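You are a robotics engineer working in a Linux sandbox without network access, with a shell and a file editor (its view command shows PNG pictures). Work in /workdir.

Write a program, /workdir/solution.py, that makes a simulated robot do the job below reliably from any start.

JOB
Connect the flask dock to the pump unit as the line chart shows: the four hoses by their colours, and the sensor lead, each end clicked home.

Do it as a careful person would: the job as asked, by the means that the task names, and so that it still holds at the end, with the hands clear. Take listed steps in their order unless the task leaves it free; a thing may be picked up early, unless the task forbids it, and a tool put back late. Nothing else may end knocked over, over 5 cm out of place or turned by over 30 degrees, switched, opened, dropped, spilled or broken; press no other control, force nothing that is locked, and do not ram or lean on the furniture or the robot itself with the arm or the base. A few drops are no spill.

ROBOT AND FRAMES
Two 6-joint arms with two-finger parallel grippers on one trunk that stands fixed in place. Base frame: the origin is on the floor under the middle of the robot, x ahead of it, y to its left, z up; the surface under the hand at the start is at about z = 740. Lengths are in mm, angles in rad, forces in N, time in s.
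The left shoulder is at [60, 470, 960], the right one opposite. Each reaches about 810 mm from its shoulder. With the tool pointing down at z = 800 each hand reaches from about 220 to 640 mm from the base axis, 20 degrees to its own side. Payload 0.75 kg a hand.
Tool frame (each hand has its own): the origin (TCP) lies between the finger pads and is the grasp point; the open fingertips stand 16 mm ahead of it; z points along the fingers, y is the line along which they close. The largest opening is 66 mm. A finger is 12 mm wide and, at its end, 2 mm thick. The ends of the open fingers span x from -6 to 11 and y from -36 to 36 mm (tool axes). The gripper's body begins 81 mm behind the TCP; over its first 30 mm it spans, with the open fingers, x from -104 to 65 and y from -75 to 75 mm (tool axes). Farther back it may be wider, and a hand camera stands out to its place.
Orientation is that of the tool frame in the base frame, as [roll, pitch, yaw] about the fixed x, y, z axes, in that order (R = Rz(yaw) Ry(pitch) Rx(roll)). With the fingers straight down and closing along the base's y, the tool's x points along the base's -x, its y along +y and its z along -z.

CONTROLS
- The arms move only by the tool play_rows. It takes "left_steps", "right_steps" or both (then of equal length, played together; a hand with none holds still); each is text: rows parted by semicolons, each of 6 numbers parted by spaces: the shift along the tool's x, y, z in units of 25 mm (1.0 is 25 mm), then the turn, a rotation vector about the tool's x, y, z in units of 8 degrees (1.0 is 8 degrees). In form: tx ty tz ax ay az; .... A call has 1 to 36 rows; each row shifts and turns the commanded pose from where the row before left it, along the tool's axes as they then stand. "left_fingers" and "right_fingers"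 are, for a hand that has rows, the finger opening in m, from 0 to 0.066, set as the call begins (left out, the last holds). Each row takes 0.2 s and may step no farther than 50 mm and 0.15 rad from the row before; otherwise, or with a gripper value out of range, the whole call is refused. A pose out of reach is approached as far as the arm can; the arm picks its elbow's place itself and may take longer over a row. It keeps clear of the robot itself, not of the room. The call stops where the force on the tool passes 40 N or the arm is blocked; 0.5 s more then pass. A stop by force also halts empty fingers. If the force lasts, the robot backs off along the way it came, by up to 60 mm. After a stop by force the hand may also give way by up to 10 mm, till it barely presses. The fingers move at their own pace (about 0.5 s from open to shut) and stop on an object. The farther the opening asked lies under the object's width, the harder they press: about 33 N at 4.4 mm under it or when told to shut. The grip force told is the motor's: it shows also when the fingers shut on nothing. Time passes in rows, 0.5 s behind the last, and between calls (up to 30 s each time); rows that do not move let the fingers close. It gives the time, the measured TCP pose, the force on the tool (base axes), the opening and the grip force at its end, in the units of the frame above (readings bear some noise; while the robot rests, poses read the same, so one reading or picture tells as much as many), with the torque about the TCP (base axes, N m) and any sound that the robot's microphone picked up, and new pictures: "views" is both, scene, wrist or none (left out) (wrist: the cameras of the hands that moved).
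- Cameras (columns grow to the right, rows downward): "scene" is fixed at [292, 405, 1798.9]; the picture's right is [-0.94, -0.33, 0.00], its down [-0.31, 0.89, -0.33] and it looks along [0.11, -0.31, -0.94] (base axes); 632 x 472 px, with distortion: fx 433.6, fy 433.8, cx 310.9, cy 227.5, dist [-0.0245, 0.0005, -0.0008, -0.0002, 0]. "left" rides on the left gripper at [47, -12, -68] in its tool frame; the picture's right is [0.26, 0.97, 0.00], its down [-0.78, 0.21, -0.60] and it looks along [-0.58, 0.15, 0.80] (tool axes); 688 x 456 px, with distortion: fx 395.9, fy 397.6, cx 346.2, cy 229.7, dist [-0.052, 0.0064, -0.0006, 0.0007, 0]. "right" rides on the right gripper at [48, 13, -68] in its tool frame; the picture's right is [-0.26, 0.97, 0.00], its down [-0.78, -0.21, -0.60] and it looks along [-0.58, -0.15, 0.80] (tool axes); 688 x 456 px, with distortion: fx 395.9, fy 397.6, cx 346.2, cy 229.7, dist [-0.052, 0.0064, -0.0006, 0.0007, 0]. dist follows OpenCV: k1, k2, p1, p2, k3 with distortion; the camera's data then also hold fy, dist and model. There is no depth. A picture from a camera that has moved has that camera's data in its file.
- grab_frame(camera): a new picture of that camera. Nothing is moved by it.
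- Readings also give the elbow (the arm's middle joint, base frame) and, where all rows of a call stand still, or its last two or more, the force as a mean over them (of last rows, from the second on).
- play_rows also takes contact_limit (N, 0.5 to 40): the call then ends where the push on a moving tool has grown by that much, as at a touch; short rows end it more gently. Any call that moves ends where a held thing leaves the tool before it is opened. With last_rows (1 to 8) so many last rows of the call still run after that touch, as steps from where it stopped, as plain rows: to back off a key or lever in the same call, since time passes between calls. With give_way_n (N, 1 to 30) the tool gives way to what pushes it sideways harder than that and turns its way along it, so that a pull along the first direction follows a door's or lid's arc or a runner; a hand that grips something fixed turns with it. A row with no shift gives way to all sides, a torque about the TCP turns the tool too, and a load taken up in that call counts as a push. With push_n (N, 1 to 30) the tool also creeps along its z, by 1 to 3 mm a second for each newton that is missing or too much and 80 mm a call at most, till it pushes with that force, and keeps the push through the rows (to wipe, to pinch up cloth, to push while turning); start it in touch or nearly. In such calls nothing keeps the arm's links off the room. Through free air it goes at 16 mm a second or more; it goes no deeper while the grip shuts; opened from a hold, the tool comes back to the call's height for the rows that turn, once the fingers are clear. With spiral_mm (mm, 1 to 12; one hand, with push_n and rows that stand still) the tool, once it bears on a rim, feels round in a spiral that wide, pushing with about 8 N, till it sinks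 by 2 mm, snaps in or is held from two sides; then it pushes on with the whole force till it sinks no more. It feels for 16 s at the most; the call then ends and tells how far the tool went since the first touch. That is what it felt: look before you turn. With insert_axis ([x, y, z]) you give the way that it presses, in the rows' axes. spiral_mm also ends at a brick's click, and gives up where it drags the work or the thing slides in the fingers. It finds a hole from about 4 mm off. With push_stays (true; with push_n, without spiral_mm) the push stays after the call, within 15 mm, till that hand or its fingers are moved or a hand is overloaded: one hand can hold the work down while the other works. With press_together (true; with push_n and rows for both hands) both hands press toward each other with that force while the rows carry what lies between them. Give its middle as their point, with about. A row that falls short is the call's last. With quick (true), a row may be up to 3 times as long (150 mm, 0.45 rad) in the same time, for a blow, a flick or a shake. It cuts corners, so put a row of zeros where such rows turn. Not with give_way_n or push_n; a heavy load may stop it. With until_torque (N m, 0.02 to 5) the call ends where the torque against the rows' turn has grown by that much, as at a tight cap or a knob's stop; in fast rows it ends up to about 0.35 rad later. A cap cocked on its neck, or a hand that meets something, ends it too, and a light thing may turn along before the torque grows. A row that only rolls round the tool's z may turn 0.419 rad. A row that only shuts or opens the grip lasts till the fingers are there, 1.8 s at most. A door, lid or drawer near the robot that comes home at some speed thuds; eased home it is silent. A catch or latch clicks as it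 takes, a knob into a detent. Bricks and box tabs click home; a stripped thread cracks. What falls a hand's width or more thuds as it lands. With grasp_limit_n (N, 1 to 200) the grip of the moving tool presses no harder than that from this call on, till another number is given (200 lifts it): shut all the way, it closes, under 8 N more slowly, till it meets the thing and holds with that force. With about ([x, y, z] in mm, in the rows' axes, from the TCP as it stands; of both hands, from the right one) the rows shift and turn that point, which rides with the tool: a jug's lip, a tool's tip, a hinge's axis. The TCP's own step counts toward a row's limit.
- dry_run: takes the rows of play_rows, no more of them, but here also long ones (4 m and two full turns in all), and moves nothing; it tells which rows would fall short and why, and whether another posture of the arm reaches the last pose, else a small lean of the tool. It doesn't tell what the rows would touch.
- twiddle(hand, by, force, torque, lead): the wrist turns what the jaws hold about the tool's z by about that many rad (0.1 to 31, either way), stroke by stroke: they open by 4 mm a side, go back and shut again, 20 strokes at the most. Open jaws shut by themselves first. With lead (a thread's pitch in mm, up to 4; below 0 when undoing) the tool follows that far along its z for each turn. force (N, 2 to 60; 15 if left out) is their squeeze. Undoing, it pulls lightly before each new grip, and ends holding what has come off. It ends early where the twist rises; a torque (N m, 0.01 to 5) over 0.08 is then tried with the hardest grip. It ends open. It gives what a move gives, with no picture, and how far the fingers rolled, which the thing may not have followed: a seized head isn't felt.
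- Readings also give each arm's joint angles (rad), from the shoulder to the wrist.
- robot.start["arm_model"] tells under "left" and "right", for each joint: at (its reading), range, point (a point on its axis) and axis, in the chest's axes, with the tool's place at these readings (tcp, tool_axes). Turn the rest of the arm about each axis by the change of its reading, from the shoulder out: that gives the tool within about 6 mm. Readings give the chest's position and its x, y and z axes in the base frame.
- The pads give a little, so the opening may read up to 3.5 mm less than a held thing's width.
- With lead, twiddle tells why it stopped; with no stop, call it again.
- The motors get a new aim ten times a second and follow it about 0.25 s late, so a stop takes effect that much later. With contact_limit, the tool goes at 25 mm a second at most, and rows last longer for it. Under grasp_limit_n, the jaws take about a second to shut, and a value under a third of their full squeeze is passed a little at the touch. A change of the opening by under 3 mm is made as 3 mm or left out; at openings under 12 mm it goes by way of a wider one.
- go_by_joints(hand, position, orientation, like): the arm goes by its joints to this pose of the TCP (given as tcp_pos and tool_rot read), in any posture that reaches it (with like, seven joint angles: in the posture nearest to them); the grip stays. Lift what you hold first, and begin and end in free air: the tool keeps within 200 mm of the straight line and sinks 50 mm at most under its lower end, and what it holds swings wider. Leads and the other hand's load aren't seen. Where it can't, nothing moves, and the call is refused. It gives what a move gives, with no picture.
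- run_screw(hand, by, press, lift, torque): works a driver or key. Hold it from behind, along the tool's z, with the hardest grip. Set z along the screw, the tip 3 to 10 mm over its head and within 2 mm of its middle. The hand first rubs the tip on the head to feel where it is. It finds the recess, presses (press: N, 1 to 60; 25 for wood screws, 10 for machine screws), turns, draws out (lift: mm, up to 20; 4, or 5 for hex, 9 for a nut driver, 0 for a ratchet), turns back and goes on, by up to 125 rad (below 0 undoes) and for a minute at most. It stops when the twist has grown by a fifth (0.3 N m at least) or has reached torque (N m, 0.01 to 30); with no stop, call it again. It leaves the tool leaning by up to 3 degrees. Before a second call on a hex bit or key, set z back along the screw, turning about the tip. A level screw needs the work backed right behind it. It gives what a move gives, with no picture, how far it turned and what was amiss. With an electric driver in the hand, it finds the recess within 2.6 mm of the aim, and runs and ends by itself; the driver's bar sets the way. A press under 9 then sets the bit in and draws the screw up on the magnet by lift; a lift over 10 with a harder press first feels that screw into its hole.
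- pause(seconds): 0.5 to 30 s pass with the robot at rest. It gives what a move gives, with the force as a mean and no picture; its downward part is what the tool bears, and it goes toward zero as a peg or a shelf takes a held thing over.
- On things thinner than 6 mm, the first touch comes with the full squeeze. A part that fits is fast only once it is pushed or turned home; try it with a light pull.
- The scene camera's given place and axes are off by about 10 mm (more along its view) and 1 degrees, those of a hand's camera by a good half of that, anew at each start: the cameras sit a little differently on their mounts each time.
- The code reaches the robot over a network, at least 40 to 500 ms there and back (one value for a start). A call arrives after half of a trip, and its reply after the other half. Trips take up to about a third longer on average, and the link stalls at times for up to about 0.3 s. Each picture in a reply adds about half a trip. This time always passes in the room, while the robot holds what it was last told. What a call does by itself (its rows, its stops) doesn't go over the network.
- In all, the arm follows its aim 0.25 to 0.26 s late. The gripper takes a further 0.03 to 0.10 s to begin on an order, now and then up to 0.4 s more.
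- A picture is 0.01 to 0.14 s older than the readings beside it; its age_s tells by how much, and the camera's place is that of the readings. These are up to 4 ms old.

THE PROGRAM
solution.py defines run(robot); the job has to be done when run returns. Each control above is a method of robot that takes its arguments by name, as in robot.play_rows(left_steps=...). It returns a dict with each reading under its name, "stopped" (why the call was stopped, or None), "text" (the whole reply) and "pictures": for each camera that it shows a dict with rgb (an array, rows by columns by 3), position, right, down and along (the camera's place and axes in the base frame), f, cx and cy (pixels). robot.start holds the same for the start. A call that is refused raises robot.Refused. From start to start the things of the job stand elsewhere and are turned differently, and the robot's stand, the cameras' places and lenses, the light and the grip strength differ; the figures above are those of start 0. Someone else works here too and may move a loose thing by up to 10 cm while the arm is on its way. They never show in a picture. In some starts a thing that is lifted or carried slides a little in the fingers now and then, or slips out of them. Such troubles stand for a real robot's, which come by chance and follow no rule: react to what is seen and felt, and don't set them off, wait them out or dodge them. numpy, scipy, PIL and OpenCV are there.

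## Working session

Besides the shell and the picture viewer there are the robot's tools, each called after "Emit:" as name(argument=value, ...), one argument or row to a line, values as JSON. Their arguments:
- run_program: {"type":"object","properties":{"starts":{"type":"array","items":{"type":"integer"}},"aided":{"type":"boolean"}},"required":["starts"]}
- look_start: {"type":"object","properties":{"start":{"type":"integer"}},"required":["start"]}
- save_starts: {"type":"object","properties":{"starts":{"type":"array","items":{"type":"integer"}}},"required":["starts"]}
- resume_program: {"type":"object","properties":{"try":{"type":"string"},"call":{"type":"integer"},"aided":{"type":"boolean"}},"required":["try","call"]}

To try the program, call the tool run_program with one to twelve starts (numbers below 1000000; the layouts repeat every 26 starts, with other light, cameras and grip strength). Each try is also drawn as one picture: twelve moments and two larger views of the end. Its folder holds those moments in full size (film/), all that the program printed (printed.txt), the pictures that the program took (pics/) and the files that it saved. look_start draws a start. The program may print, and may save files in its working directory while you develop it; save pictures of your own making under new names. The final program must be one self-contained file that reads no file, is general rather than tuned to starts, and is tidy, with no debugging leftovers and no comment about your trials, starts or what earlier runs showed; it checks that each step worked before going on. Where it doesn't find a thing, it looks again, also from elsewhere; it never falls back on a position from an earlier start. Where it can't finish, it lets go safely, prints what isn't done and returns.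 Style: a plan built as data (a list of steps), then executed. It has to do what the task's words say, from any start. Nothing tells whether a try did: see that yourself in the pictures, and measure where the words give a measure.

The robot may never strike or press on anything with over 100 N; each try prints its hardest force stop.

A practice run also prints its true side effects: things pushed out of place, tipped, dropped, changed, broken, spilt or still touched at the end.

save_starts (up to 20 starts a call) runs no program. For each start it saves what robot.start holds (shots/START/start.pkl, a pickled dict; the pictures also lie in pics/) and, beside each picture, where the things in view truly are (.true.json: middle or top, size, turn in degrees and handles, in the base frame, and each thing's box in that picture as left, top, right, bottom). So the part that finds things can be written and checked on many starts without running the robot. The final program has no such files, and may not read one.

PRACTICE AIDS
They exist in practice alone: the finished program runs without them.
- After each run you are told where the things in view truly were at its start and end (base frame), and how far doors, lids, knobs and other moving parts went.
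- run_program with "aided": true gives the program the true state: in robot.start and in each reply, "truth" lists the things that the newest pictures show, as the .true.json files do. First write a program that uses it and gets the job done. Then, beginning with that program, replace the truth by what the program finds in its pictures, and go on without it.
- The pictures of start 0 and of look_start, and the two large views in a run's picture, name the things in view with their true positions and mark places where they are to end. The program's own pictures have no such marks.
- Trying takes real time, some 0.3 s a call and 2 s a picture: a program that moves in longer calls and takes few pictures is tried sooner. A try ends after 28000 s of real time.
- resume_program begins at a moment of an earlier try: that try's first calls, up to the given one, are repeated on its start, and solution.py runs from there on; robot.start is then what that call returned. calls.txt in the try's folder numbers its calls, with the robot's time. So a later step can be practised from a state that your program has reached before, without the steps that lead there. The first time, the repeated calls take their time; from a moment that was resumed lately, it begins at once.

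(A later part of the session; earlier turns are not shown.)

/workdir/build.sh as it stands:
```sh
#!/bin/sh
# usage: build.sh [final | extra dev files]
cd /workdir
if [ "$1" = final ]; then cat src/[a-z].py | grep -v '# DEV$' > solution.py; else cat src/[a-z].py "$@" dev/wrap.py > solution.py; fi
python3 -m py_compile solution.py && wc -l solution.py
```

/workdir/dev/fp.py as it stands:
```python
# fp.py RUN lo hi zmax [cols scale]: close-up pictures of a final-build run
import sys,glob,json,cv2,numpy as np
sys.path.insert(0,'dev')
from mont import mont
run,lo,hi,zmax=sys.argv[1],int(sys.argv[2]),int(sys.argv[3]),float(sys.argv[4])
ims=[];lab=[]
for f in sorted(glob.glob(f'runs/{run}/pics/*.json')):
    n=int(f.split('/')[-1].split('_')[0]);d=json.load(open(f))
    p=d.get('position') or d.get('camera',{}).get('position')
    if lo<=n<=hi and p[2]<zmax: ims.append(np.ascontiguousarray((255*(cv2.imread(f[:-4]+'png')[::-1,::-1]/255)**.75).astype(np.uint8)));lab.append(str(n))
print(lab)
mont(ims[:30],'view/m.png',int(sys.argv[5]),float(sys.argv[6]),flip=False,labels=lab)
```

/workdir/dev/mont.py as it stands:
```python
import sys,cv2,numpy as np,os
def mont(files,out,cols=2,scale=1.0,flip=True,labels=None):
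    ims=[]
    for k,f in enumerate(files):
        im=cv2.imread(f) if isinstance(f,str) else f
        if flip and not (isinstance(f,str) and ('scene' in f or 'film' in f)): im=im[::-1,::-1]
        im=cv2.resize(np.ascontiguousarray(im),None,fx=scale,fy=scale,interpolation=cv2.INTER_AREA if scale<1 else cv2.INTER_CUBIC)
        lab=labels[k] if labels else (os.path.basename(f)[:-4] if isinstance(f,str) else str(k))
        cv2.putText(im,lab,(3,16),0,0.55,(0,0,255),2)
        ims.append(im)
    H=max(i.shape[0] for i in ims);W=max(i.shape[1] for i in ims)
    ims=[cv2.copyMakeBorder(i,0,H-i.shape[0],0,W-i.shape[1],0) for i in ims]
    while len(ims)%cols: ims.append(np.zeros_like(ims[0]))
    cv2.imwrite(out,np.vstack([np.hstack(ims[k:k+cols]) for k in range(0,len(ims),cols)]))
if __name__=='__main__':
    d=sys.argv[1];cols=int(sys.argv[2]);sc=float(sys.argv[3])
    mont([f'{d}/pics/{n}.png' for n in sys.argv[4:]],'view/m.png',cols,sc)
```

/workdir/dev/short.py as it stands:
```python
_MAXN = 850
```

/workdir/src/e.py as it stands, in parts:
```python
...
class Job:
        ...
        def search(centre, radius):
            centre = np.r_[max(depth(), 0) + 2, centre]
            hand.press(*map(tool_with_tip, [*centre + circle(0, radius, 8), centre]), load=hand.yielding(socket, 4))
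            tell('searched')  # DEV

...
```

View /workdir/view/m.png

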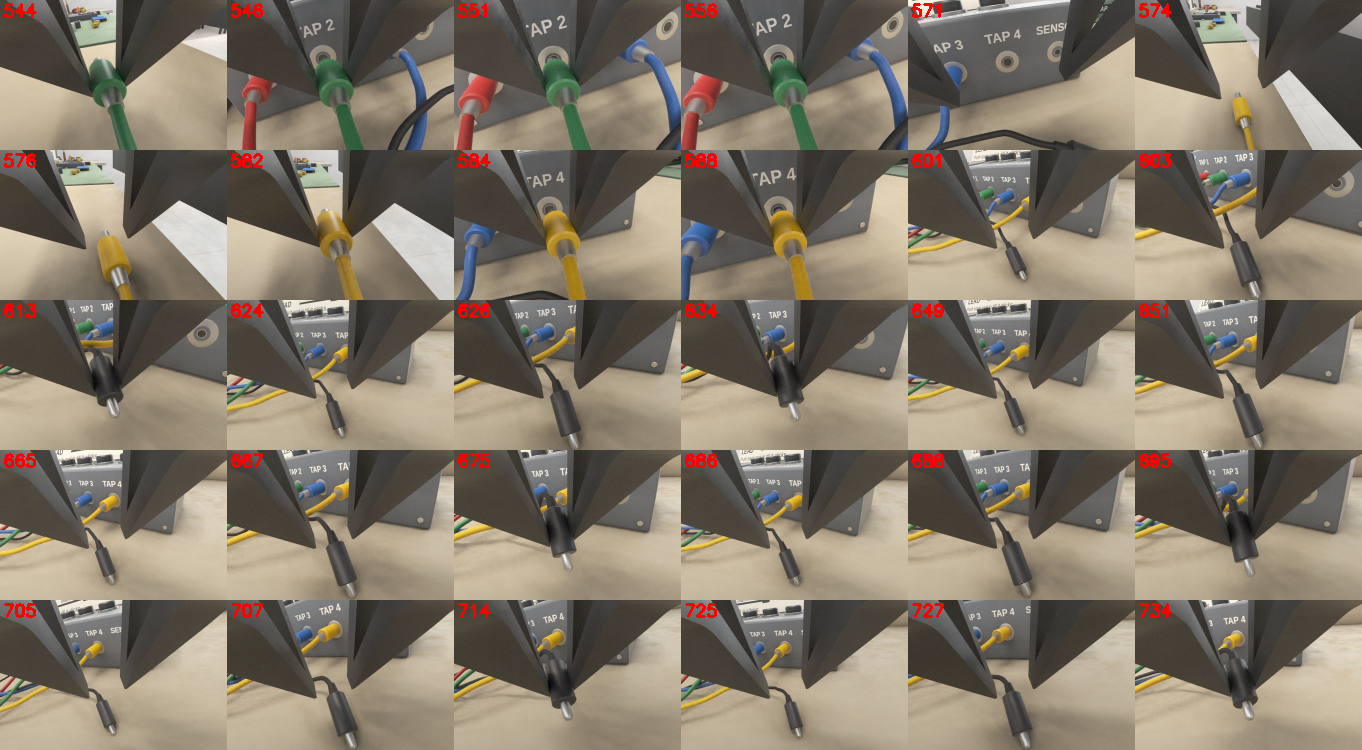

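```bash
cd /workdir && cat > dev/t10.py <<'E'
import subprocess,glob,re,os,sys
rows=[]
for r in sorted(sum((glob.glob(f'runs/{k}_*/out.txt') for k in (sys.argv[1:] or ['037','038','039','040','041','042'])),[])):
    run=r.split('/')[1];seed=int(run.split('start')[1].split('_')[0])%26;a={1:48,16:48,24:48,0:98,7:98,8:98,18:98,20:98,23:98,5:198,6:248}.get(seed,148)
    L=subprocess.run(['./st',run],capture_output=True,text=True).stdout.split('\n')
    P=lambda l:re.search(r'([lr]) roll (\S+) lean (\S+) \[\s*(\S+)\s+(\S+).*?\] (-?\d+)',l)
    for l,m in zip(L,L[1:]):
        g=re.search(r'lay at \[\s*(\S+)\s+(\S+).*?\] (-?\d+)',l)
        if g and l.split()[:2]==m.split()[:2] and P(l) and P(m) and 'held thing' not in l:
            p,q=P(l).groups(),P(m).groups()
            rows.append((l.split()[0]=='black',int(p[5]),int(g[3]),int(q[5])))
            if rows[-1][0]: print(run,p[0],'lean',p[2],'from',p[3],int(p[4])-a+325,p[5],'laid',g[1],int(g[2])-a+325,g[3],'-> ',q[0],q[3],int(q[4])-a+325,q[5],'lean',q[2],'AGAIN' if 'lay at' in m else '')
import numpy as np
for b in (0,1):
    A=np.array([r[1:] for r in rows if r[0]==b]);t=(A[:,1]-A[:,0]+180)%360-180;s=A[:,2]-A[:,1];k=(t@s)/(t@t);print(b,len(A),k,(s-k*t).std())
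E
python3 dev/t10.py; ./build.sh dev/short.py
```

```text
037_start134 r lean 24 from 455 17 -66 laid 405 -28 0 ->  r 409 -17 -30 lean 24 
037_start151 r lean 24 from 472 -18 -45 laid 400 -24 -45 ->  r 398 -30 -58 lean 24 
038_start154 r lean -156 from 492 -98 -92 laid 411 -38 -90 ->  r 398 -86 -113 lean 24 
038_start156 r lean 24 from 502 -77 -84 laid 456 -34 -75 ->  r 450 -58 -99 lean 24 
038_start157 r lean -156 from 462 -28 -82 laid 406 -31 -75 ->  r 406 -39 -73 lean 24 
039_start377783 r lean -156 from 478 -3 -141 laid 399 -28 -75 ->  r 400 -19 -118 lean -156 AGAIN
039_start377783 r lean -156 from 400 -19 -118 laid 363 -32 -60 ->  r 364 -26 -111 lean 24 AGAIN
039_start377783 r lean 24 from 364 -26 -111 laid 399 -28 -75 ->  r 398 -24 -99 lean 24 
039_start999983 l lean 0 from 505 273 -99 laid 308 69 0 ->  r 300 83 -49 lean 24 
039_start999983 l lean 32 from 211 112 -118 laid 296 50 -60 ->  r 291 43 -55 lean 24 
040_start377783 r lean 12 from 432 20 -88 laid 401 -22 -75 ->  r 397 -21 -106 lean 12 AGAIN
040_start377783 r lean 12 from 397 -21 -106 laid 365 -37 -75 ->  r 363 -29 -113 lean 24 
041_start162 r lean 24 from 475 -16 -71 laid 412 -32 -60 ->  r 412 -39 -79 lean 24 
041_start164 r lean -156 from 411 -26 -104 laid 372 -48 -75 ->  r 365 -53 -87 lean 24 
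0 99 -0.428733065356558 22.730750417749285
1 14 -0.5419114835031117 15.924893886935003
1507 solution.py
```

Emit:
run_program(
  starts=[203],
  aided=true,
)

```text
start 203: the program ran to its end; ended at 847 s after 440 calls; force stops 0; side effects: none; picture: runs/044_start203/film.png
truly, at the start (base frame, mm): red hose middle [400.0, 213.0, 743.0]; hose coupling middle [375.0, 509.0, 748.0], turned 4.0 degrees; hose coupling middle [425.0, -83.0, 748.0], turned 2.0 degrees; green hose middle [330.0, 30.0, 743.0]; hose coupling middle [322.0, 327.0, 748.0], turned -176.0 degrees; hose coupling middle [338.0, -267.0, 748.0], turned -11.0 degrees; blue hose middle [476.0, 70.0, 743.0]; hose coupling middle [451.0, 367.0, 748.0], turned -174.0 degrees; hose coupling middle [502.0, -225.0, 748.0], turned -166.0 degrees; yellow hose middle [257.0, 52.0, 743.0]; hose coupling middle [222.0, 347.0, 748.0], turned -170.0 degrees; hose coupling middle [292.0, -243.0, 748.0], turned 5.0 degrees; sensor lead middle [473.0, -56.0, 746.0]; sensor plug middle [456.0, -293.0, 747.0], turned 13.0 degrees
truly, at the end (base frame, mm): red hose middle [356.0, 179.0, 757.0]; hose coupling middle [499.0, 305.0, 785.0], turned -59.0 degrees; hose coupling middle [499.0, 45.0, 785.0], turned 95.0 degrees; green hose middle [351.0, 86.0, 761.0]; hose coupling middle [499.0, 195.0, 785.0], turned -88.0 degrees; hose coupling middle [499.0, -10.0, 785.0], turned -91.0 degrees; blue hose middle [404.0, 141.0, 761.0]; hose coupling middle [499.0, 360.0, 785.0], turned 88.0 degrees; hose coupling middle [499.0, -65.0, 785.0], turned 91.0 degrees; yellow hose middle [371.0, 66.0, 765.0]; hose coupling middle [499.0, 250.0, 785.0], turned -88.0 degrees; hose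 coupling middle [499.0, -120.0, 785.0], turned -91.0 degrees; sensor lead middle [427.0, 2.0, 760.0]; sensor plug middle [496.0, -178.0, 785.0], turned -97.0 degrees
```

```bash
cd /workdir && python3 dev/fp.py 043_start203 195 450 930 6 .33
```

```text
['195', '198', '215', '219', '221', '230', '233', '235', '256', '258', '272', '274', '281', '292', '296', '298', '306', '308', '312', '328', '330', '369', '371', '426', '442', '444']
```

View /workdir/view/m.png

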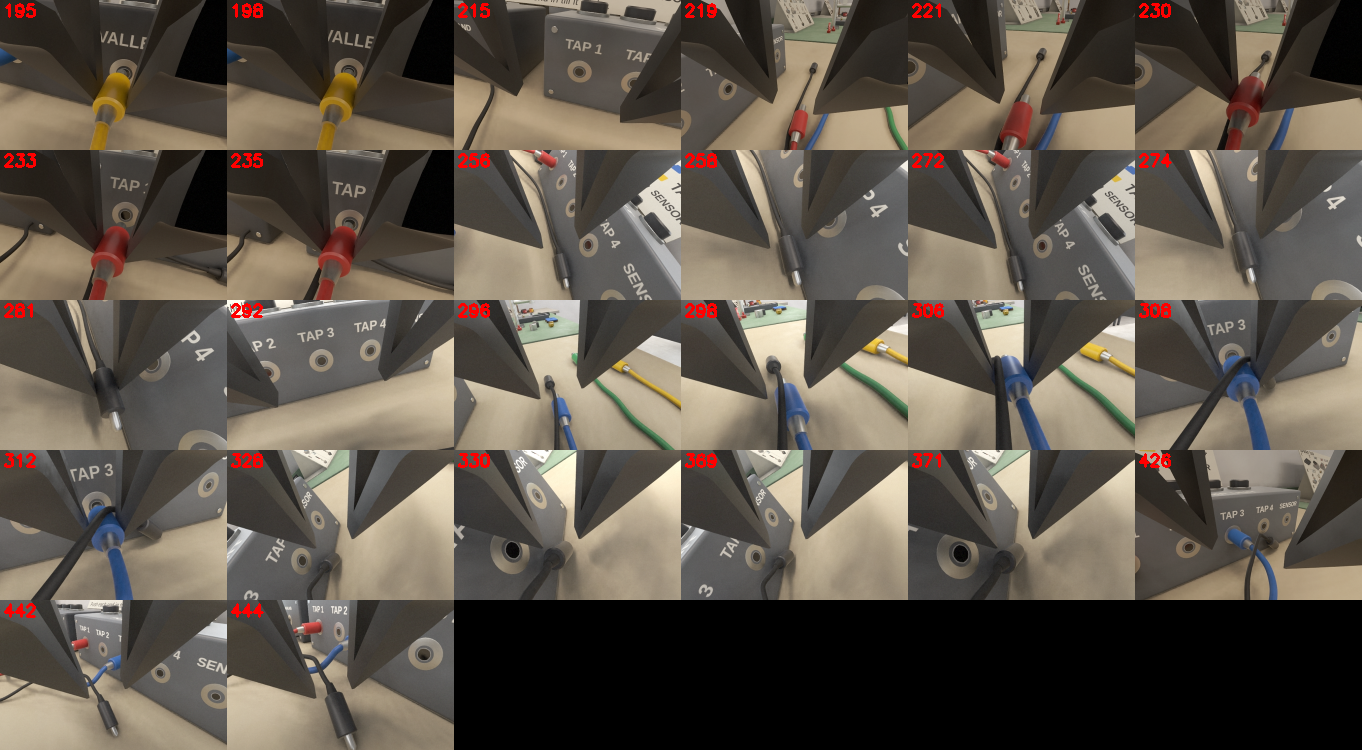

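```bash
cd /workdir && ls && cat build.sh && wc -l src/*.py && diff <(cat src_old6/solution_043.py) solution.py | head -20
```

```text
__pycache__
build.sh
dev
mkresume.py
pics
runs
sc
shots
si
so
solution.py
src
src_old1
src_old2
src_old3
src_old4
src_old5
src_old6
st
start0
stats.py
sv
view
#!/bin/sh
# usage: build.sh [final | extra dev files]
cd /workdir
if [ "$1" = final ]; then cat src/[a-z].py | grep -v '# DEV$' > solution.py; else cat src/[a-z].py "$@" dev/wrap.py > solution.py; fi
python3 -m py_compile solution.py && wc -l solution.py
  130 src/a.py
  342 src/b.py
  228 src/c.py
  157 src/d.py
  564 src/e.py
 1421 total
105a106
> def heading(frame): return np.degrees(np.arctan2(frame[1, 0], frame[0, 0]))  # DEV
350a352
>     say('   calibrated', hand.name, between(view.tool, tool)[:3], 'hits %.2f' % hits.mean())  # DEV
761a764
>     say('   arm fits', [round(each.cost) for each in fits])  # DEV
850a854
>     say('   grip', _grip(inverse(view.tool) @ end), 'support %.2f' % support)  # DEV
969a974
>             say('   ends', colour, *[(np.round(e[:3, 3]).astype(int).tolist(), round(heading(e))) for e in found]) if found else 0  # DEV
1020a1026
>             say('   hover', end[:3, 3], '%.0f' % heading(end), 'pitch %.0f' % np.degrees(end[2, 0]), 'support %.2f' % support, _truth(end))  # DEV
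1023a1030
>                 say('   REVERSED')  # DEV
1027a1035
>             say('   HIGH')  # DEV
1031a1040
>             say('   BLOCKED', between(end, hand.tool @ grip)[:3])  # DEV
1083a1093
>         say('   lay at', spot[:3, 3], '%.0f' % heading(spot), 'roll', roll)  # DEV
```

```bash
cd /workdir && cat src/e.py
```

```text
# --------------------------------------------------------------------------- the work

class Job:
    """Carries out the plan, and keeps track of what is done and of what lies where."""

    TABLE = grid(np.arange(160, 680, 4), np.arange(-700, 900, 4), [TABLE_Z + 3]).reshape(130, 400, 3)
    OVERVIEW = [shift(300, y, 1040) @ leaning(-20) for y in (70, 230, 390, 550, -70, -230, -390)]
    STATIONS = OVERVIEW + [shift(280, y, 980) @ spin(z=-y / 12) @ leaning(-15) for y in (30, 300, 620, -30, -300, -520)]
    CARRY_Z = 812
    CRAMPED = 50                                                        # an end lies this near a unit's face
    ATTEMPTS = 20
    SEARCHES = 1.2, 1.8, 1.2, 2.4, 1.2                                  # radii in which to feel for the hole
    PUSHES = (12, 0), (18, 1), (23, 2), (27, 3), (30, 1)                # force, and wiggle in degrees

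    def __init__(self, robot):
        self.robot = robot
        self.hands = [Hand(robot, "left"), Hand(robot, "right")]
        self.busy = None                                    # the hand that is not parked
        self.units = {}
        self.ends = {step.colour: [] for step in PLAN}      # where loose ends were last seen
        self.fresh = []                                     # those seen since anything was last moved
        self.clutter = np.full(self.TABLE.shape[:2], 0.3, np.float32)
        self.attempts = Counter()
        self.setbacks = Counter()                           # attempts since any step was last done
        self.fumbles = Counter()                            # failures in a row to take a step's end
        self.begun = set()                                  # steps whose end has been at its socket
        self.done = []

    def use(self, hand):
        """Make way for this hand."""
        if self.busy not in (None, hand):
            self.busy.park()
        self.busy = hand
        return hand

    def socket(self, step):
        return self.units[step.unit] @ shift(y=UNITS[step.unit].sockets[step.socket])

    def home(self, step):
        return self.socket(step) @ shift(x=-shape_of(step.colour).front)

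    def anchor(self, step):
        """Where the other end of the step's hose belongs."""
        others = [self.socket(other) for other in PLAN if other.colour == step.colour and other != step]
        return others[0] if others else self.units["dock"] @ shift(y=OUTLET)

    def loose_count(self, colour):
        return sum(step.colour == colour and step not in self.done for step in PLAN)

    # ---- what is in the way

    def obstacles(self):
        """The fixed things, as pairs of a frame and a box in it."""
        boxes = []
        for name, frame in self.units.items():
            width = UNITS[name].right, UNITS[name].left
            boxes += [(frame, box((0, 130), width, (-45, FACE_TOP))),
                      (frame, box((28, 85), width, (0, FACE_TOP + 19)))]
        return boxes + [(self.socket(step), box((-42, 0), (-9, 9), (-9, 9))) for step in self.done]

    def room(self, tool, opening):
        """The least distance that the gripper would have to spare at this pose."""
        points, needs = gripper(opening)
        points = place(tool, points)
        spare = np.min([distances(points, *obstacle) for obstacle in self.obstacles()], axis=0) - needs
        return min(spare.min(), (points[:, 2] - TABLE_Z - 2 * needs)[needs > 3].min())

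    def insertion_roll(self, hand, step, grip, near=0):
        """The least roll with which this hand can push the end home in this grip, or None."""
        if is_firm(grip):
            for roll in sorted(span(36, 6), key=lambda roll: abs(roll - near)):
                tool = tool_for(self.home(step), grip, roll)
                if hand.at_ease(tool) and self.room(tool, loose(shape_of(step.colour))) > -0.5:
                    return roll
        return None

    def grasps(self, step, end):
        """The ways to take this end, each with its cost, the best first."""
        shape, options = shape_of(step.colour), []
        for hand, flip, lean, roll in product(self.hands, (0, 180), (32, LEAN, 12, 0, -12, -24), span(42, 7)):
            grip = grip_for(shape, lean, roll, flip)
            tool = tool_for(end, grip, roll)
            if not hand.at_ease(tool):
                continue
            room = min(self.room(each, loose(shape)) for each in (tool, hover_for(end, grip, roll)))
            if room > -5:
                second = None if lean < 20 else self.insertion_roll(hand, step, grip)
                body = max(0, 172 - place(tool, gripper(0)[0])[:, 0].min())
                cost = abs(roll) + abs(lean - LEAN) + flip / 12 + 20 * max(0, 2 - room) + 2 * body
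                options.append((cost + (80 if second is None else abs(second)), Grasp(hand, grip, roll)))
        return sorted(options, key=lambda option: option[0])

    # ---- finding the ends

    def in_the_open(self, view):
        """1 where the picture shows neither a finger nor a fixed thing."""
        return view.unhidden([place(frame @ shift(x=5), corners) for frame, corners in self.obstacles()])

    def on_table(self, frame):
        dock, pump = [place(inverse(unit), frame[:3, 3]) for unit in self.units.values()]
        return dock[1] < TABLE_SIDES[0] and pump[1] > TABLE_SIDES[1] and dock[0] + pump[0] > 2 * TABLE_FRONT

    def note(self, view):
        """Bring the loose ends and the clutter on the table up to date."""
        mask, pixels = self.in_the_open(view), view.project(self.TABLE)
        shades = np.max([view.shade(colour) for colour in self.ends], axis=0)
        self.clutter = np.where(sample(mask, pixels) > 0.99, sample(shades, pixels), self.clutter)
        for colour, known in self.ends.items():
            count = self.loose_count(colour)
            found = list(filter(self.on_table, find_ends(view, colour, mask))) if count else []
            unseen = [end for end in known
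                      if sample(mask, view.project(place(end, box((-35, 20), (-15, 15), (0,))))).min() < 1
                      and all(apart(end, other) > 40 for other in found)]
            self.ends[colour] = (found + unseen)[:count]
            self.fresh += found
            say('   ends', colour, *[(np.round(e[:3, 3]).astype(int).tolist(), round(heading(e))) for e in found]) if found else 0  # DEV

    def survey(self, station):
        view = self.use(self.hands[int(station[1, 3] < 0)]).look_from(station)
        self.note(view)
        return view

    def end_for(self, step):
        """Of a hose's loose ends, the left one goes to the dock and the right one to the pump."""
        side = 1 if step.unit == "dock" else -1
        end = max(self.ends[step.colour], key=lambda end: side * end[1, 3], default=None)
        if end is not None and self.is_missing(step) and apart(end, self.anchor(step)) < apart(end, self.socket(step)):
            return None
        return end

    def is_missing(self, step):
        return len(self.ends[step.colour]) < self.loose_count(step.colour)

    def find(self, step):
        """Look from one place after another till the step's end is seen as it lies now."""
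        last = self.end_for(step)
        y = (self.socket(step) if last is None else last)[1, 3]
        for station in sorted(self.STATIONS, key=lambda each: (-each[2, 3], each[1, 3] * y < 0, abs(each[1, 3] - y))):
            if not self.is_missing(step) and any(self.end_for(step) is end for end in self.fresh):
                return
            self.survey(station)

    # ---- taking an end and laying it down

    def choose_grasp(self, step, end, way=(0, 0, 0)):
        """The best grasp with which a hand can take the end and move it this way, or None."""
        grasps = [grasp for _, grasp in self.grasps(step, end)
                  if grasp.hand.at_ease(pose(way) @ tool_for(end, grasp.grip, grasp.roll))]
        for hand, grip, roll in grasps[:20]:
            tool = tool_for(end, grip, roll)
            if hand.can_go(shift(z=50) @ hover_for(end, grip, roll), tool, pose(way) @ tool):
                return Grasp(hand, grip, roll)
        return None

    def pick(self, step, end, grasp, wary=False):
        """Take hold of the end; if wary, so as not to pinch the lead along with it.
        Returns the end's pose as it lay, and the grasp that came of it."""
        hand, grip, roll = grasp
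        shape = shape_of(step.colour)
        merges = shape is PLUG and end[2, 3] < SOCKET_Z - 20    # a lying plug is no darker than a unit behind it
        hover = hover_for(end, grip, roll)
        self.use(hand).go(shift(z=50) @ hover, hover, opening=loose(shape))
        for search, height, within in ((20, 22, 6), (5, 11, 1.6)):
            view = hand.look()
            mask = self.in_the_open(view) if merges else view.unhidden()
            offsets = grid(span(search, 1.5), span(search, 1.5), span(4, 2))
            end, support = fit_end(view, step.colour, end, [5, 5, 4, 0.01, 3, 6], mask, offsets)
            say('   hover', end[:3, 3], '%.0f' % heading(end), 'pitch %.0f' % np.degrees(end[2, 0]), 'support %.2f' % support, _truth(end))  # DEV
            if support < (0.22 if merges else 0.35):
                raise Trouble("the end does not lie where it was seen")
            if lies_reversed(view, step.colour, end, self.in_the_open(view)):
                say('   REVERSED')  # DEV
                end, grip, roll = end @ spin(z=180), grip @ spin(z=180), -roll
            hand.settle(tool_for(end, grip, roll, height), within)

        if wary and lead_lies_beside(view, end):
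            say('   HIGH')  # DEV
            grip = grip @ shift(z=-7)
        reach_down(end, Grasp(hand, grip, roll))
        if between(end, hand.tool @ grip)[2] > 4:
            # A finger rests on something beside the sleeve: hug the sleeve to slip in between.
            say('   BLOCKED', between(end, hand.tool @ grip)[:3])  # DEV
            hand.set_fingers(2 * shape.radius + 1.5)
            hand.press(tool_for(end, grip, roll))
        hand.set_fingers(0)
        if not holds(hand, shape):
            raise Trouble(f"the fingers shut to {hand.opening} mm, which is not the sleeve")
        self.ends[step.colour] = [other for other in self.ends[step.colour] if apart(end, other) > 30]
        return end, Grasp(hand, grip, roll)

    def route(self, grasp, goal):
        """The tool's poses that take the held end clear of the units' faces, and then to the goal."""
        hand, grip, roll = grasp
        clear = min(frame[0, 3] for frame in self.units.values()) - 70
        raised, above = [shift(min(0, clear - end[0, 3]), 0, self.CARRY_Z - end[2, 3])
                         for end in (hand.tool @ grip, goal)]
        return raised @ hand.tool, above @ tool_for(goal, grip, roll), tool_for(goal, grip, roll)

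    def spots(self, step, end):
        """Places on the table for a held end, those first that are bare and near."""
        socket, clutter = self.socket(step), cv2.GaussianBlur(self.clutter, (0, 0), 2)
        probes = grid(span(24, 8), span(12, 6), [0])
        turns = span(60, 15) - 45 if step == LEAD else span(120, 15)    # the lead is too short to double back
        ys = np.arange(self.units["pump"][1, 3] - 350, self.units["dock"][1, 3] + 130, 15)
        spots = []
        for gap, y, turn in grid(np.arange(105, 220, 12), ys, turns):
            spot = shift(socket[0, 3] - gap, y, TABLE_Z + shape_of(step.colour).radius) @ spin(z=turn)
            cells = (place(spot, probes) - self.TABLE[0, 0])[:, 1::-1] / 4
            way, aside = between(end, spot), socket[1, 3] - y
            spots.append((600 * sample(clutter, cells).mean() + 0.5 * norm(way[:3]) + 35 * norm(way[3:])
                          + 0.1 * abs(turn) + (1.5 * abs(aside - 35) if step == LEAD else 0.1 * abs(aside)), spot))
        return [spot for _, spot in sorted(spots, key=lambda spot: spot[0])]

    def layings(self, step, held):
        """Spots from which the held end can be taken in a firm grip, each with the grasp that lays it there."""
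        hand, grip, roll = held
        shape = shape_of(step.colour)
        firm = grip_for(shape, LEAN)
        takers = [each for each in self.hands if self.insertion_roll(each, step, firm) is not None] or self.hands
        for spot, roll in product(self.spots(step, hand.tool @ grip), sorted({0, roll}, key=abs)):
            tool = tool_for(spot, grip, roll)
            regrasps = [tool_for(spot @ spin(z=spring), firm, 0) for spring in span(25, 25)]
            if (hand.at_ease(tool) and any(all(map(each.at_ease, regrasps)) for each in takers)
                    and self.room(tool, loose(shape)) > 0):
                yield spot, Grasp(hand, grip, roll)

    def lay(self, step, held):
        for spot, grasp in islice(self.layings(step, held), 40):
            hand, grip, roll = grasp
            route = self.route(grasp, shift(z=12) @ spot)
            if hand.can_go(*route):
                break
        else:
            raise Trouble("there is no room to lay the end down")
        say('   lay at', spot[:3, 3], '%.0f' % heading(spot), 'roll', roll)  # DEV
        hand.go(*route, gently=step == LEAD)
        hand.press(tool_for(shift(z=3) @ spot, grip, roll))
        hand.set_fingers(loose(shape_of(step.colour)))
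        hand.go(tool_for(spot, grip, roll, 70))
        self.ends[step.colour].insert(0, spot)
        self.fumbles[step] = 0

    def stretches(self, step, view):
        return list(filter(self.on_table, find_stretches(view, step.colour, self.in_the_open(view))))

    def choose_pinch(self, step):
        """Where to pinch the step's hose, near its end; the grasp for that, and the way to take it."""
        anchor = self.anchor(step)
        stretches = sum((self.stretches(step, self.survey(station)) for station in self.OVERVIEW), [])
        while stretches:
            stretch = max(stretches, key=lambda each: apart(anchor, each))
            # The way leads no farther from the hose's other end than the pinch is, so it never comes taut.
            way = (place(anchor, [-min(160, apart(anchor, stretch) - 30), 0, 0]) - stretch[:3, 3]) * [1, 1, 0]
            way /= max(1, norm(way) / (150 if self.end_for(step) is None else 80))
            grasp = self.choose_grasp(step, stretch, way)
            if grasp is not None:
                return stretch, grasp, way
            stretches = [each for each in stretches if apart(stretch, each) > 20]
        raise Trouble("neither the end nor its hose can be taken")

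    def tug(self, step):
        """Draw out an end that is hidden or hemmed in, by its hose."""
        self.fumbles[step] = 0
        stretch, grasp, way = self.choose_pinch(step)
        hand, grip, roll = grasp
        hover, opening = hover_for(stretch, grip, roll), loose(shape_of(step.colour))
        self.use(hand).go(shift(z=50) @ hover, hover, opening=45)
        seen = min(self.stretches(step, hand.look()), key=lambda each: apart(stretch, each), default=stretch)
        say('   tug', hand.name, stretch[:3, 3], '%.0f' % heading(stretch), 'roll', roll, 'seen', between(stretch, seen)[:3])  # DEV
        stretch = stretch @ shift(y=np.clip(between(stretch, seen)[1], -20, 20))
        hand.set_fingers(opening)
        hand.settle(tool_for(stretch, grip, roll, 25), 3)
        reach_down(stretch, grasp)
        hand.set_fingers(0)
        arc = [pose(part * way + [0, 0, height]) @ hand.tool for part, height in ((0.1, 30), (0.9, 50), (1, 10))]
        hand.go(*arc, gently=True)
        hand.set_fingers(opening)
        hand.go(shift(z=80) @ hand.tool)

    # ---- plugging in

    def measure_socket(self, view, step, guess, leeway, search, end=None):
        """The socket's pose in a picture, in which an end may stand before it; None if it is not made out."""
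        unit = UNITS[step.unit]
        outline = face_outline(unit) - [0, unit.sockets[step.socket], 0, 0, 0, 0]
        solids = [] if end is None else end_solids(end, shape_of(step.colour))
        for other in self.done:
            solids += end_solids(guess @ inverse(self.socket(step)) @ self.home(other), shape_of(other.colour))[::2]
        field, mask = view.field("brass"), view.unhidden(solids) * view.clear_of_others("yellow")
        start = best_offset(view, field, mask, guess, outline, grid(*[span(half, 1.5) for half in search]))
        socket, hits = fit(view, field, mask, outline, start, leeway, guess)
        say('   socket', socket[:3, 3], np.degrees(between(self.socket(step), socket)[3:]), 'hits %d/%d' % (hits.sum(), len(hits)))  # DEV
        return socket if hits.sum() > 20 and hits.mean() > 0.4 else None

    def sight(self, step, hand, grip, roll, height=12):
        """The socket's pose as the empty hand sees it from where it plugs the end in, and that picture."""
        station = tool_for(self.socket(step) @ shift(x=-62, z=height), grip, roll)
        above = shift(x=-40, z=72 - height) @ station
        self.use(hand).go(above, station, opening=66)
        view = hand.look()
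        hand.go(above)
        socket = self.measure_socket(view, step, self.socket(step), [15, 15, 15, 2, 2, 2], (15, 15, 15))
        if socket is None:
            raise Trouble("the socket is not to be made out")
        return socket, view

    def align(self, step, hand, grip, roll, sighted):
        """Bring the tip right before the socket's mouth; return the grip, the roll and the socket's pose."""
        shape, socket = shape_of(step.colour), sighted
        for _ in range(5):
            view = hand.look()
            grip = measure_grip(view, step.colour, grip)
            roll = self.insertion_roll(hand, step, grip, roll)
            if roll is None:
                raise Trouble("the end has slid in the fingers")
            seen = self.measure_socket(view, step, sighted, [0.02, 1, 1, 0.01, 0.01, 0.01], (0, 3, 3), hand.tool @ grip)
            socket = socket if seen is None else seen
            miss = between(socket, hand.tool @ grip @ shift(x=shape.tip))
            say('   miss', miss[:3], np.degrees(miss[4:]), _truth(hand.tool @ grip, step, -miss[0]))  # DEV
            if miss[0] > -6 and norm(miss[1:3]) < 1.2 and norm(miss[4:]) < np.radians(1.5):
                break
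            hand.settle(tool_for(socket @ shift(x=-shape.tip - 4), grip, roll), 1.2)
        return grip, roll, socket

    def insert(self, step, hand, grip, roll, socket):
        """Feel for the hole, push harder and harder till the end clicks, and let go; draw it back if it misses.
        Returns whether the end is left in the socket."""
        shape = shape_of(step.colour)

        def tool_with_tip(at, pitch=0, yaw=0):
            return tool_for(socket @ pose(at) @ spin(y=pitch, z=yaw) @ shift(x=-shape.tip), grip, roll)

        def tip():
            return place(inverse(socket) @ hand.tool @ grip, [shape.tip, 0, 0])

        def depth():
            return tip()[0] if norm(tip()[1:]) < 4.5 else 0

        def search(centre, radius):
            centre = np.r_[max(depth(), 0) + 2, centre]
            hand.press(*map(tool_with_tip, [*centre + circle(0, radius, 8), centre]), load=hand.yielding(socket, 4))
            tell('searched')  # DEV

        def push(force, wiggle):
            turns = [*circle(0, wiggle, 4)[:, 1:], (0, 0)]
            with suppress(Trouble):
                hand.press(*[tool_with_tip(tip() + [4, 0, 0], *turn) for turn in turns],
                           load=hand.yielding(socket, force), ease=(0, 0))
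            tell('pushed %d' % force)  # DEV

        def is_over():
            return "snap" in hand.heard or hand.stopped
        def tell(what):  # DEV
            m = between(socket, hand.tool @ grip @ shift(x=shape.tip))  # DEV
            say('   ', what, m[:3], np.degrees(m[3:]), _truth(hand.tool @ grip, step, 0))  # DEV

        self.begun.add(step)
        self.fumbles[step] = 0
        if tip()[0] < 0:
            hand.press(tool_with_tip((0, 0, 0)), tool_with_tip((6, 0, 0)), load=hand.yielding(socket, 0.6))
            tell('entered')  # DEV
        centre = np.zeros(2)
        for radius in self.SEARCHES:
            if depth() < 3 and not is_over():
                centre = np.clip(centre - 0.6 * tip()[1:], -4, 4)   # friction holds the tip back from where it is sent
                search(centre, radius)
            if depth() < 3 and norm(tip()[1:]) < 1.5 and not is_over():
                push(10, 0)
        for force, wiggle in self.PUSHES:
            if depth() >= 3 and not is_over():
                push(force, wiggle)
        if "snap" in hand.heard:
            self.done.append(step)
            push(16, 0)
        elif depth() < 6:
            hand.press(tool_with_tip((-20, 0, 0)))
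            return False
        hand.press(tool_with_tip(tip() - [1.5, 0, 0]))
        tell('relaxed')  # DEV
        hand.set_fingers(loose(shape))
        hand.go(tool_for(socket @ shift(x=-shape.front - 3), grip, roll, 25),
                tool_for(socket @ shift(x=-70), grip, roll, 90))
        return True

    def plug_in(self, step, hand, grip, roll, sighted):
        """Carry the held end to the sighted socket and click it home."""
        before = sighted @ shift(x=-shape_of(step.colour).tip - 20)
        hand.go(*self.route(Grasp(hand, grip, roll), before), gently=step == LEAD)
        for _ in range(2):
            grip, roll, socket = self.align(step, hand, grip, roll, sighted)
            if self.insert(step, hand, grip, roll, socket):
                return
        raise Trouble("the end did not find the hole")

    # ---- the steps of the plan

    def inspect(self, step):
        """Look at a socket. Return a grasp for an end in it, the socket's pose, and the end's or None."""
        shape = shape_of(step.colour)
        grip = grip_for(shape, LEAN)
        grasps = [Grasp(hand, grip, self.insertion_roll(hand, step, grip)) for hand in self.hands]
        grasps = [grasp for grasp in grasps if grasp.roll is not None]
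        if not grasps:
            raise Trouble("neither hand can get at the socket")
        grasp = min(grasps, key=lambda grasp: abs(grasp.roll) + 5 * (grasp.hand is not self.busy))
        socket, view = self.sight(step, *grasp, height=35)
        offsets = grid(np.arange(-16, 1), [0], [0])
        end, support = fit_end(view, step.colour, socket @ shift(x=-shape.front), [6, 0.2, 0.2, 0.01, 4, 4],
                               view.unhidden(), offsets)
        say('   inspected', *step, between(socket @ shift(x=-shape.front), end)[:3], 'support %.2f' % support, _truth(end))  # DEV
        return grasp, socket, end if support > 0.55 else None

    def check(self, step):
        """Strike a step off the done ones unless its end is seen to sit home."""
        _, socket, end = self.inspect(step)
        if end is None or not sits_home(socket, end, shape_of(step.colour)):
            self.done.remove(step)
            raise Trouble("the end does not sit home")

    def push_further(self, step):
        """If the end sticks in its socket, take it there and push it home. Returns whether it stuck there."""
        grasp, socket, end = self.inspect(step)
        if end is None:
            return False
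        hand, grip, roll = grasp
        with self.holding(step, self.pick(step, end, grasp)[1]):
            stays = self.insert(step, hand, measure_grip(hand.look(), step.colour, grip, 4), roll, socket)
        if stays and step not in self.done and sits_home(socket, end, shape_of(step.colour)):
            self.done.append(step)      # it goes no further, so it had clicked already
        return True

    def attempt(self, step):
        """Plug the step's end in, or else lay it where that can be done."""
        if step in self.begun:
            if self.push_further(step):
                return
            self.find(step)
        end = self.end_for(step)
        grasp = None if end is None or self.fumbles[step] > 1 else self.choose_grasp(step, end)
        if grasp is None:
            self.tug(step)
            return
        hand = grasp.hand
        say('   grasp', hand.name, 'roll', grasp.roll, _grip(grasp.grip))  # DEV
        roll = None if self.is_early(step) else self.insertion_roll(hand, step, grasp.grip)
        socket = None if roll is None else self.sight(step, hand, grasp.grip, roll)[0]
        wary = step != LEAD and self.attempts[step] < 2 and not self.fumbles[step]
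        self.fumbles[step] += 1
        end, grasp = self.pick(step, end, grasp, wary)
        with self.holding(step, grasp):
            hand.go(tool_for(end, grasp.grip, grasp.roll, 30))
            grip = measure_grip(hand.look(), step.colour, grasp.grip, 4)
            roll = self.insertion_roll(hand, step, grip)
            say('   insertion roll', roll)  # DEV
            if socket is not None and roll is not None:
                self.plug_in(step, hand, grip, roll, socket)

    @contextmanager
    def holding(self, step, grasp):
        """Whatever comes of it, an end that is not plugged in is laid down again."""
        try:
            yield
        finally:
            if step not in self.done and holds(grasp.hand, shape_of(step.colour)):
                self.lay(step, grasp)

    def guarded(self, action, step):
        """Do something for a step; if it goes wrong, say so and get the hand clear."""
        try:
            action(step)
        except Trouble as trouble:
            print(f"{step.colour} to {step.socket}: {trouble}")
            say('TROUBLE', trouble)  # DEV
            self.busy.withdraw()

    def covers(self, step):
        """How many loose ends of other steps would come to lie under this step's hose."""
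        ends = [self.end_for(other) for other in self.pending() if other != step]
        places = [place(inverse(self.socket(step)), end[:3, 3]) for end in ends if end is not None]
        return sum(x > -170 and abs(y) < (45 if x < -60 else 85) for x, y, _ in places)

    def gap(self, step):
        """How far the step's loose end lies before a unit's face, as long as it is cramped there."""
        end, gaps = self.end_for(step), [self.CRAMPED]
        for name, frame in self.units.items():
            x, y, _ = place(inverse(frame), end[:3, 3])
            if UNITS[name].right - 40 < y < UNITS[name].left + 40:
                gaps.append(-x)
        return min(gaps)

    def plug_strays(self):
        """Whether the loose plug lies where hoses would arch over it, or near the table's edge."""
        x, y, _ = place(inverse(self.socket(LEAD)), self.end_for(LEAD)[:3, 3])
        return y > 35 or x < TABLE_FRONT + 60

    def is_early(self, step):
        """Whether the step's end is only to be laid aside for now."""
        if step == LEAD:
            return len(self.pending()) > 1 and self.plug_strays() and self.attempts[step] < 5
        return self.gap(step) < self.CRAMPED and self.covers(step)

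    def urgency(self, step):
        """A step that keeps failing waits, and so does the lead. Lost, stray and cramped ends go first, and no hose
        is laid over a loose end. Else what is begun is finished, or that end is taken which pushes its hose least."""
        end, rank = self.end_for(step), self.setbacks[step] // 4
        if end is None:
            return rank, -np.inf
        if step == LEAD:
            return (rank, -np.inf) if self.plug_strays() else (np.inf,)
        inward = between(self.socket(step), end)[1] * (1 if step.unit == "dock" else -1)
        second = self.loose_count(step.colour) == 1
        return rank, self.gap(step), self.covers(step), not self.attempts[step], not second, inward

    def next_step(self):
        """The most urgent step, after a fresh look at its end and at the plug, and a search for missing ends."""
        self.fresh, sought = [], set(self.begun)
        while True:
            step = min(self.pending(), key=self.urgency)
            due = [other for other in self.pending() if other not in sought
                   and (other == step or other == LEAD and step.unit == LEAD.unit or self.is_missing(other))]
            if not due:
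                return step
            self.find(due[0])
            sought.add(due[0])

    def pending(self):
        return [step for step in PLAN if step not in self.done and self.attempts[step] < self.ATTEMPTS]

    def prepare(self):
        for hand in self.hands:
            hand.reset_aim()
        self.hands[1].park()
        self.units = find_units(self.hands)
        for station in self.OVERVIEW:
            self.survey(station)

    def run(self):
        """Work through the plan, inspect the outcome, and mend what does not sit home."""
        self.prepare()
        while self.pending():
            while self.pending():
                step = self.next_step()
                say('STEP', *step)  # DEV
                self.guarded(self.attempt, step)
                self.attempts[step] += 1
                self.setbacks[step] += 1
                if step in self.done:
                    self.setbacks.clear()
            for step in sorted(self.done, key=lambda step: self.socket(step)[1, 3]):
                self.guarded(self.check, step)


def run(robot):
    job = Job(robot)
    try:
        job.run()
    except Trouble as trouble:
        print(trouble)
    for hand in job.hands:
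        hand.park()
    for step in PLAN:
        if step not in job.done:
            print(f"not done: the {step.colour} end to {step.socket} on the {step.unit}")
```

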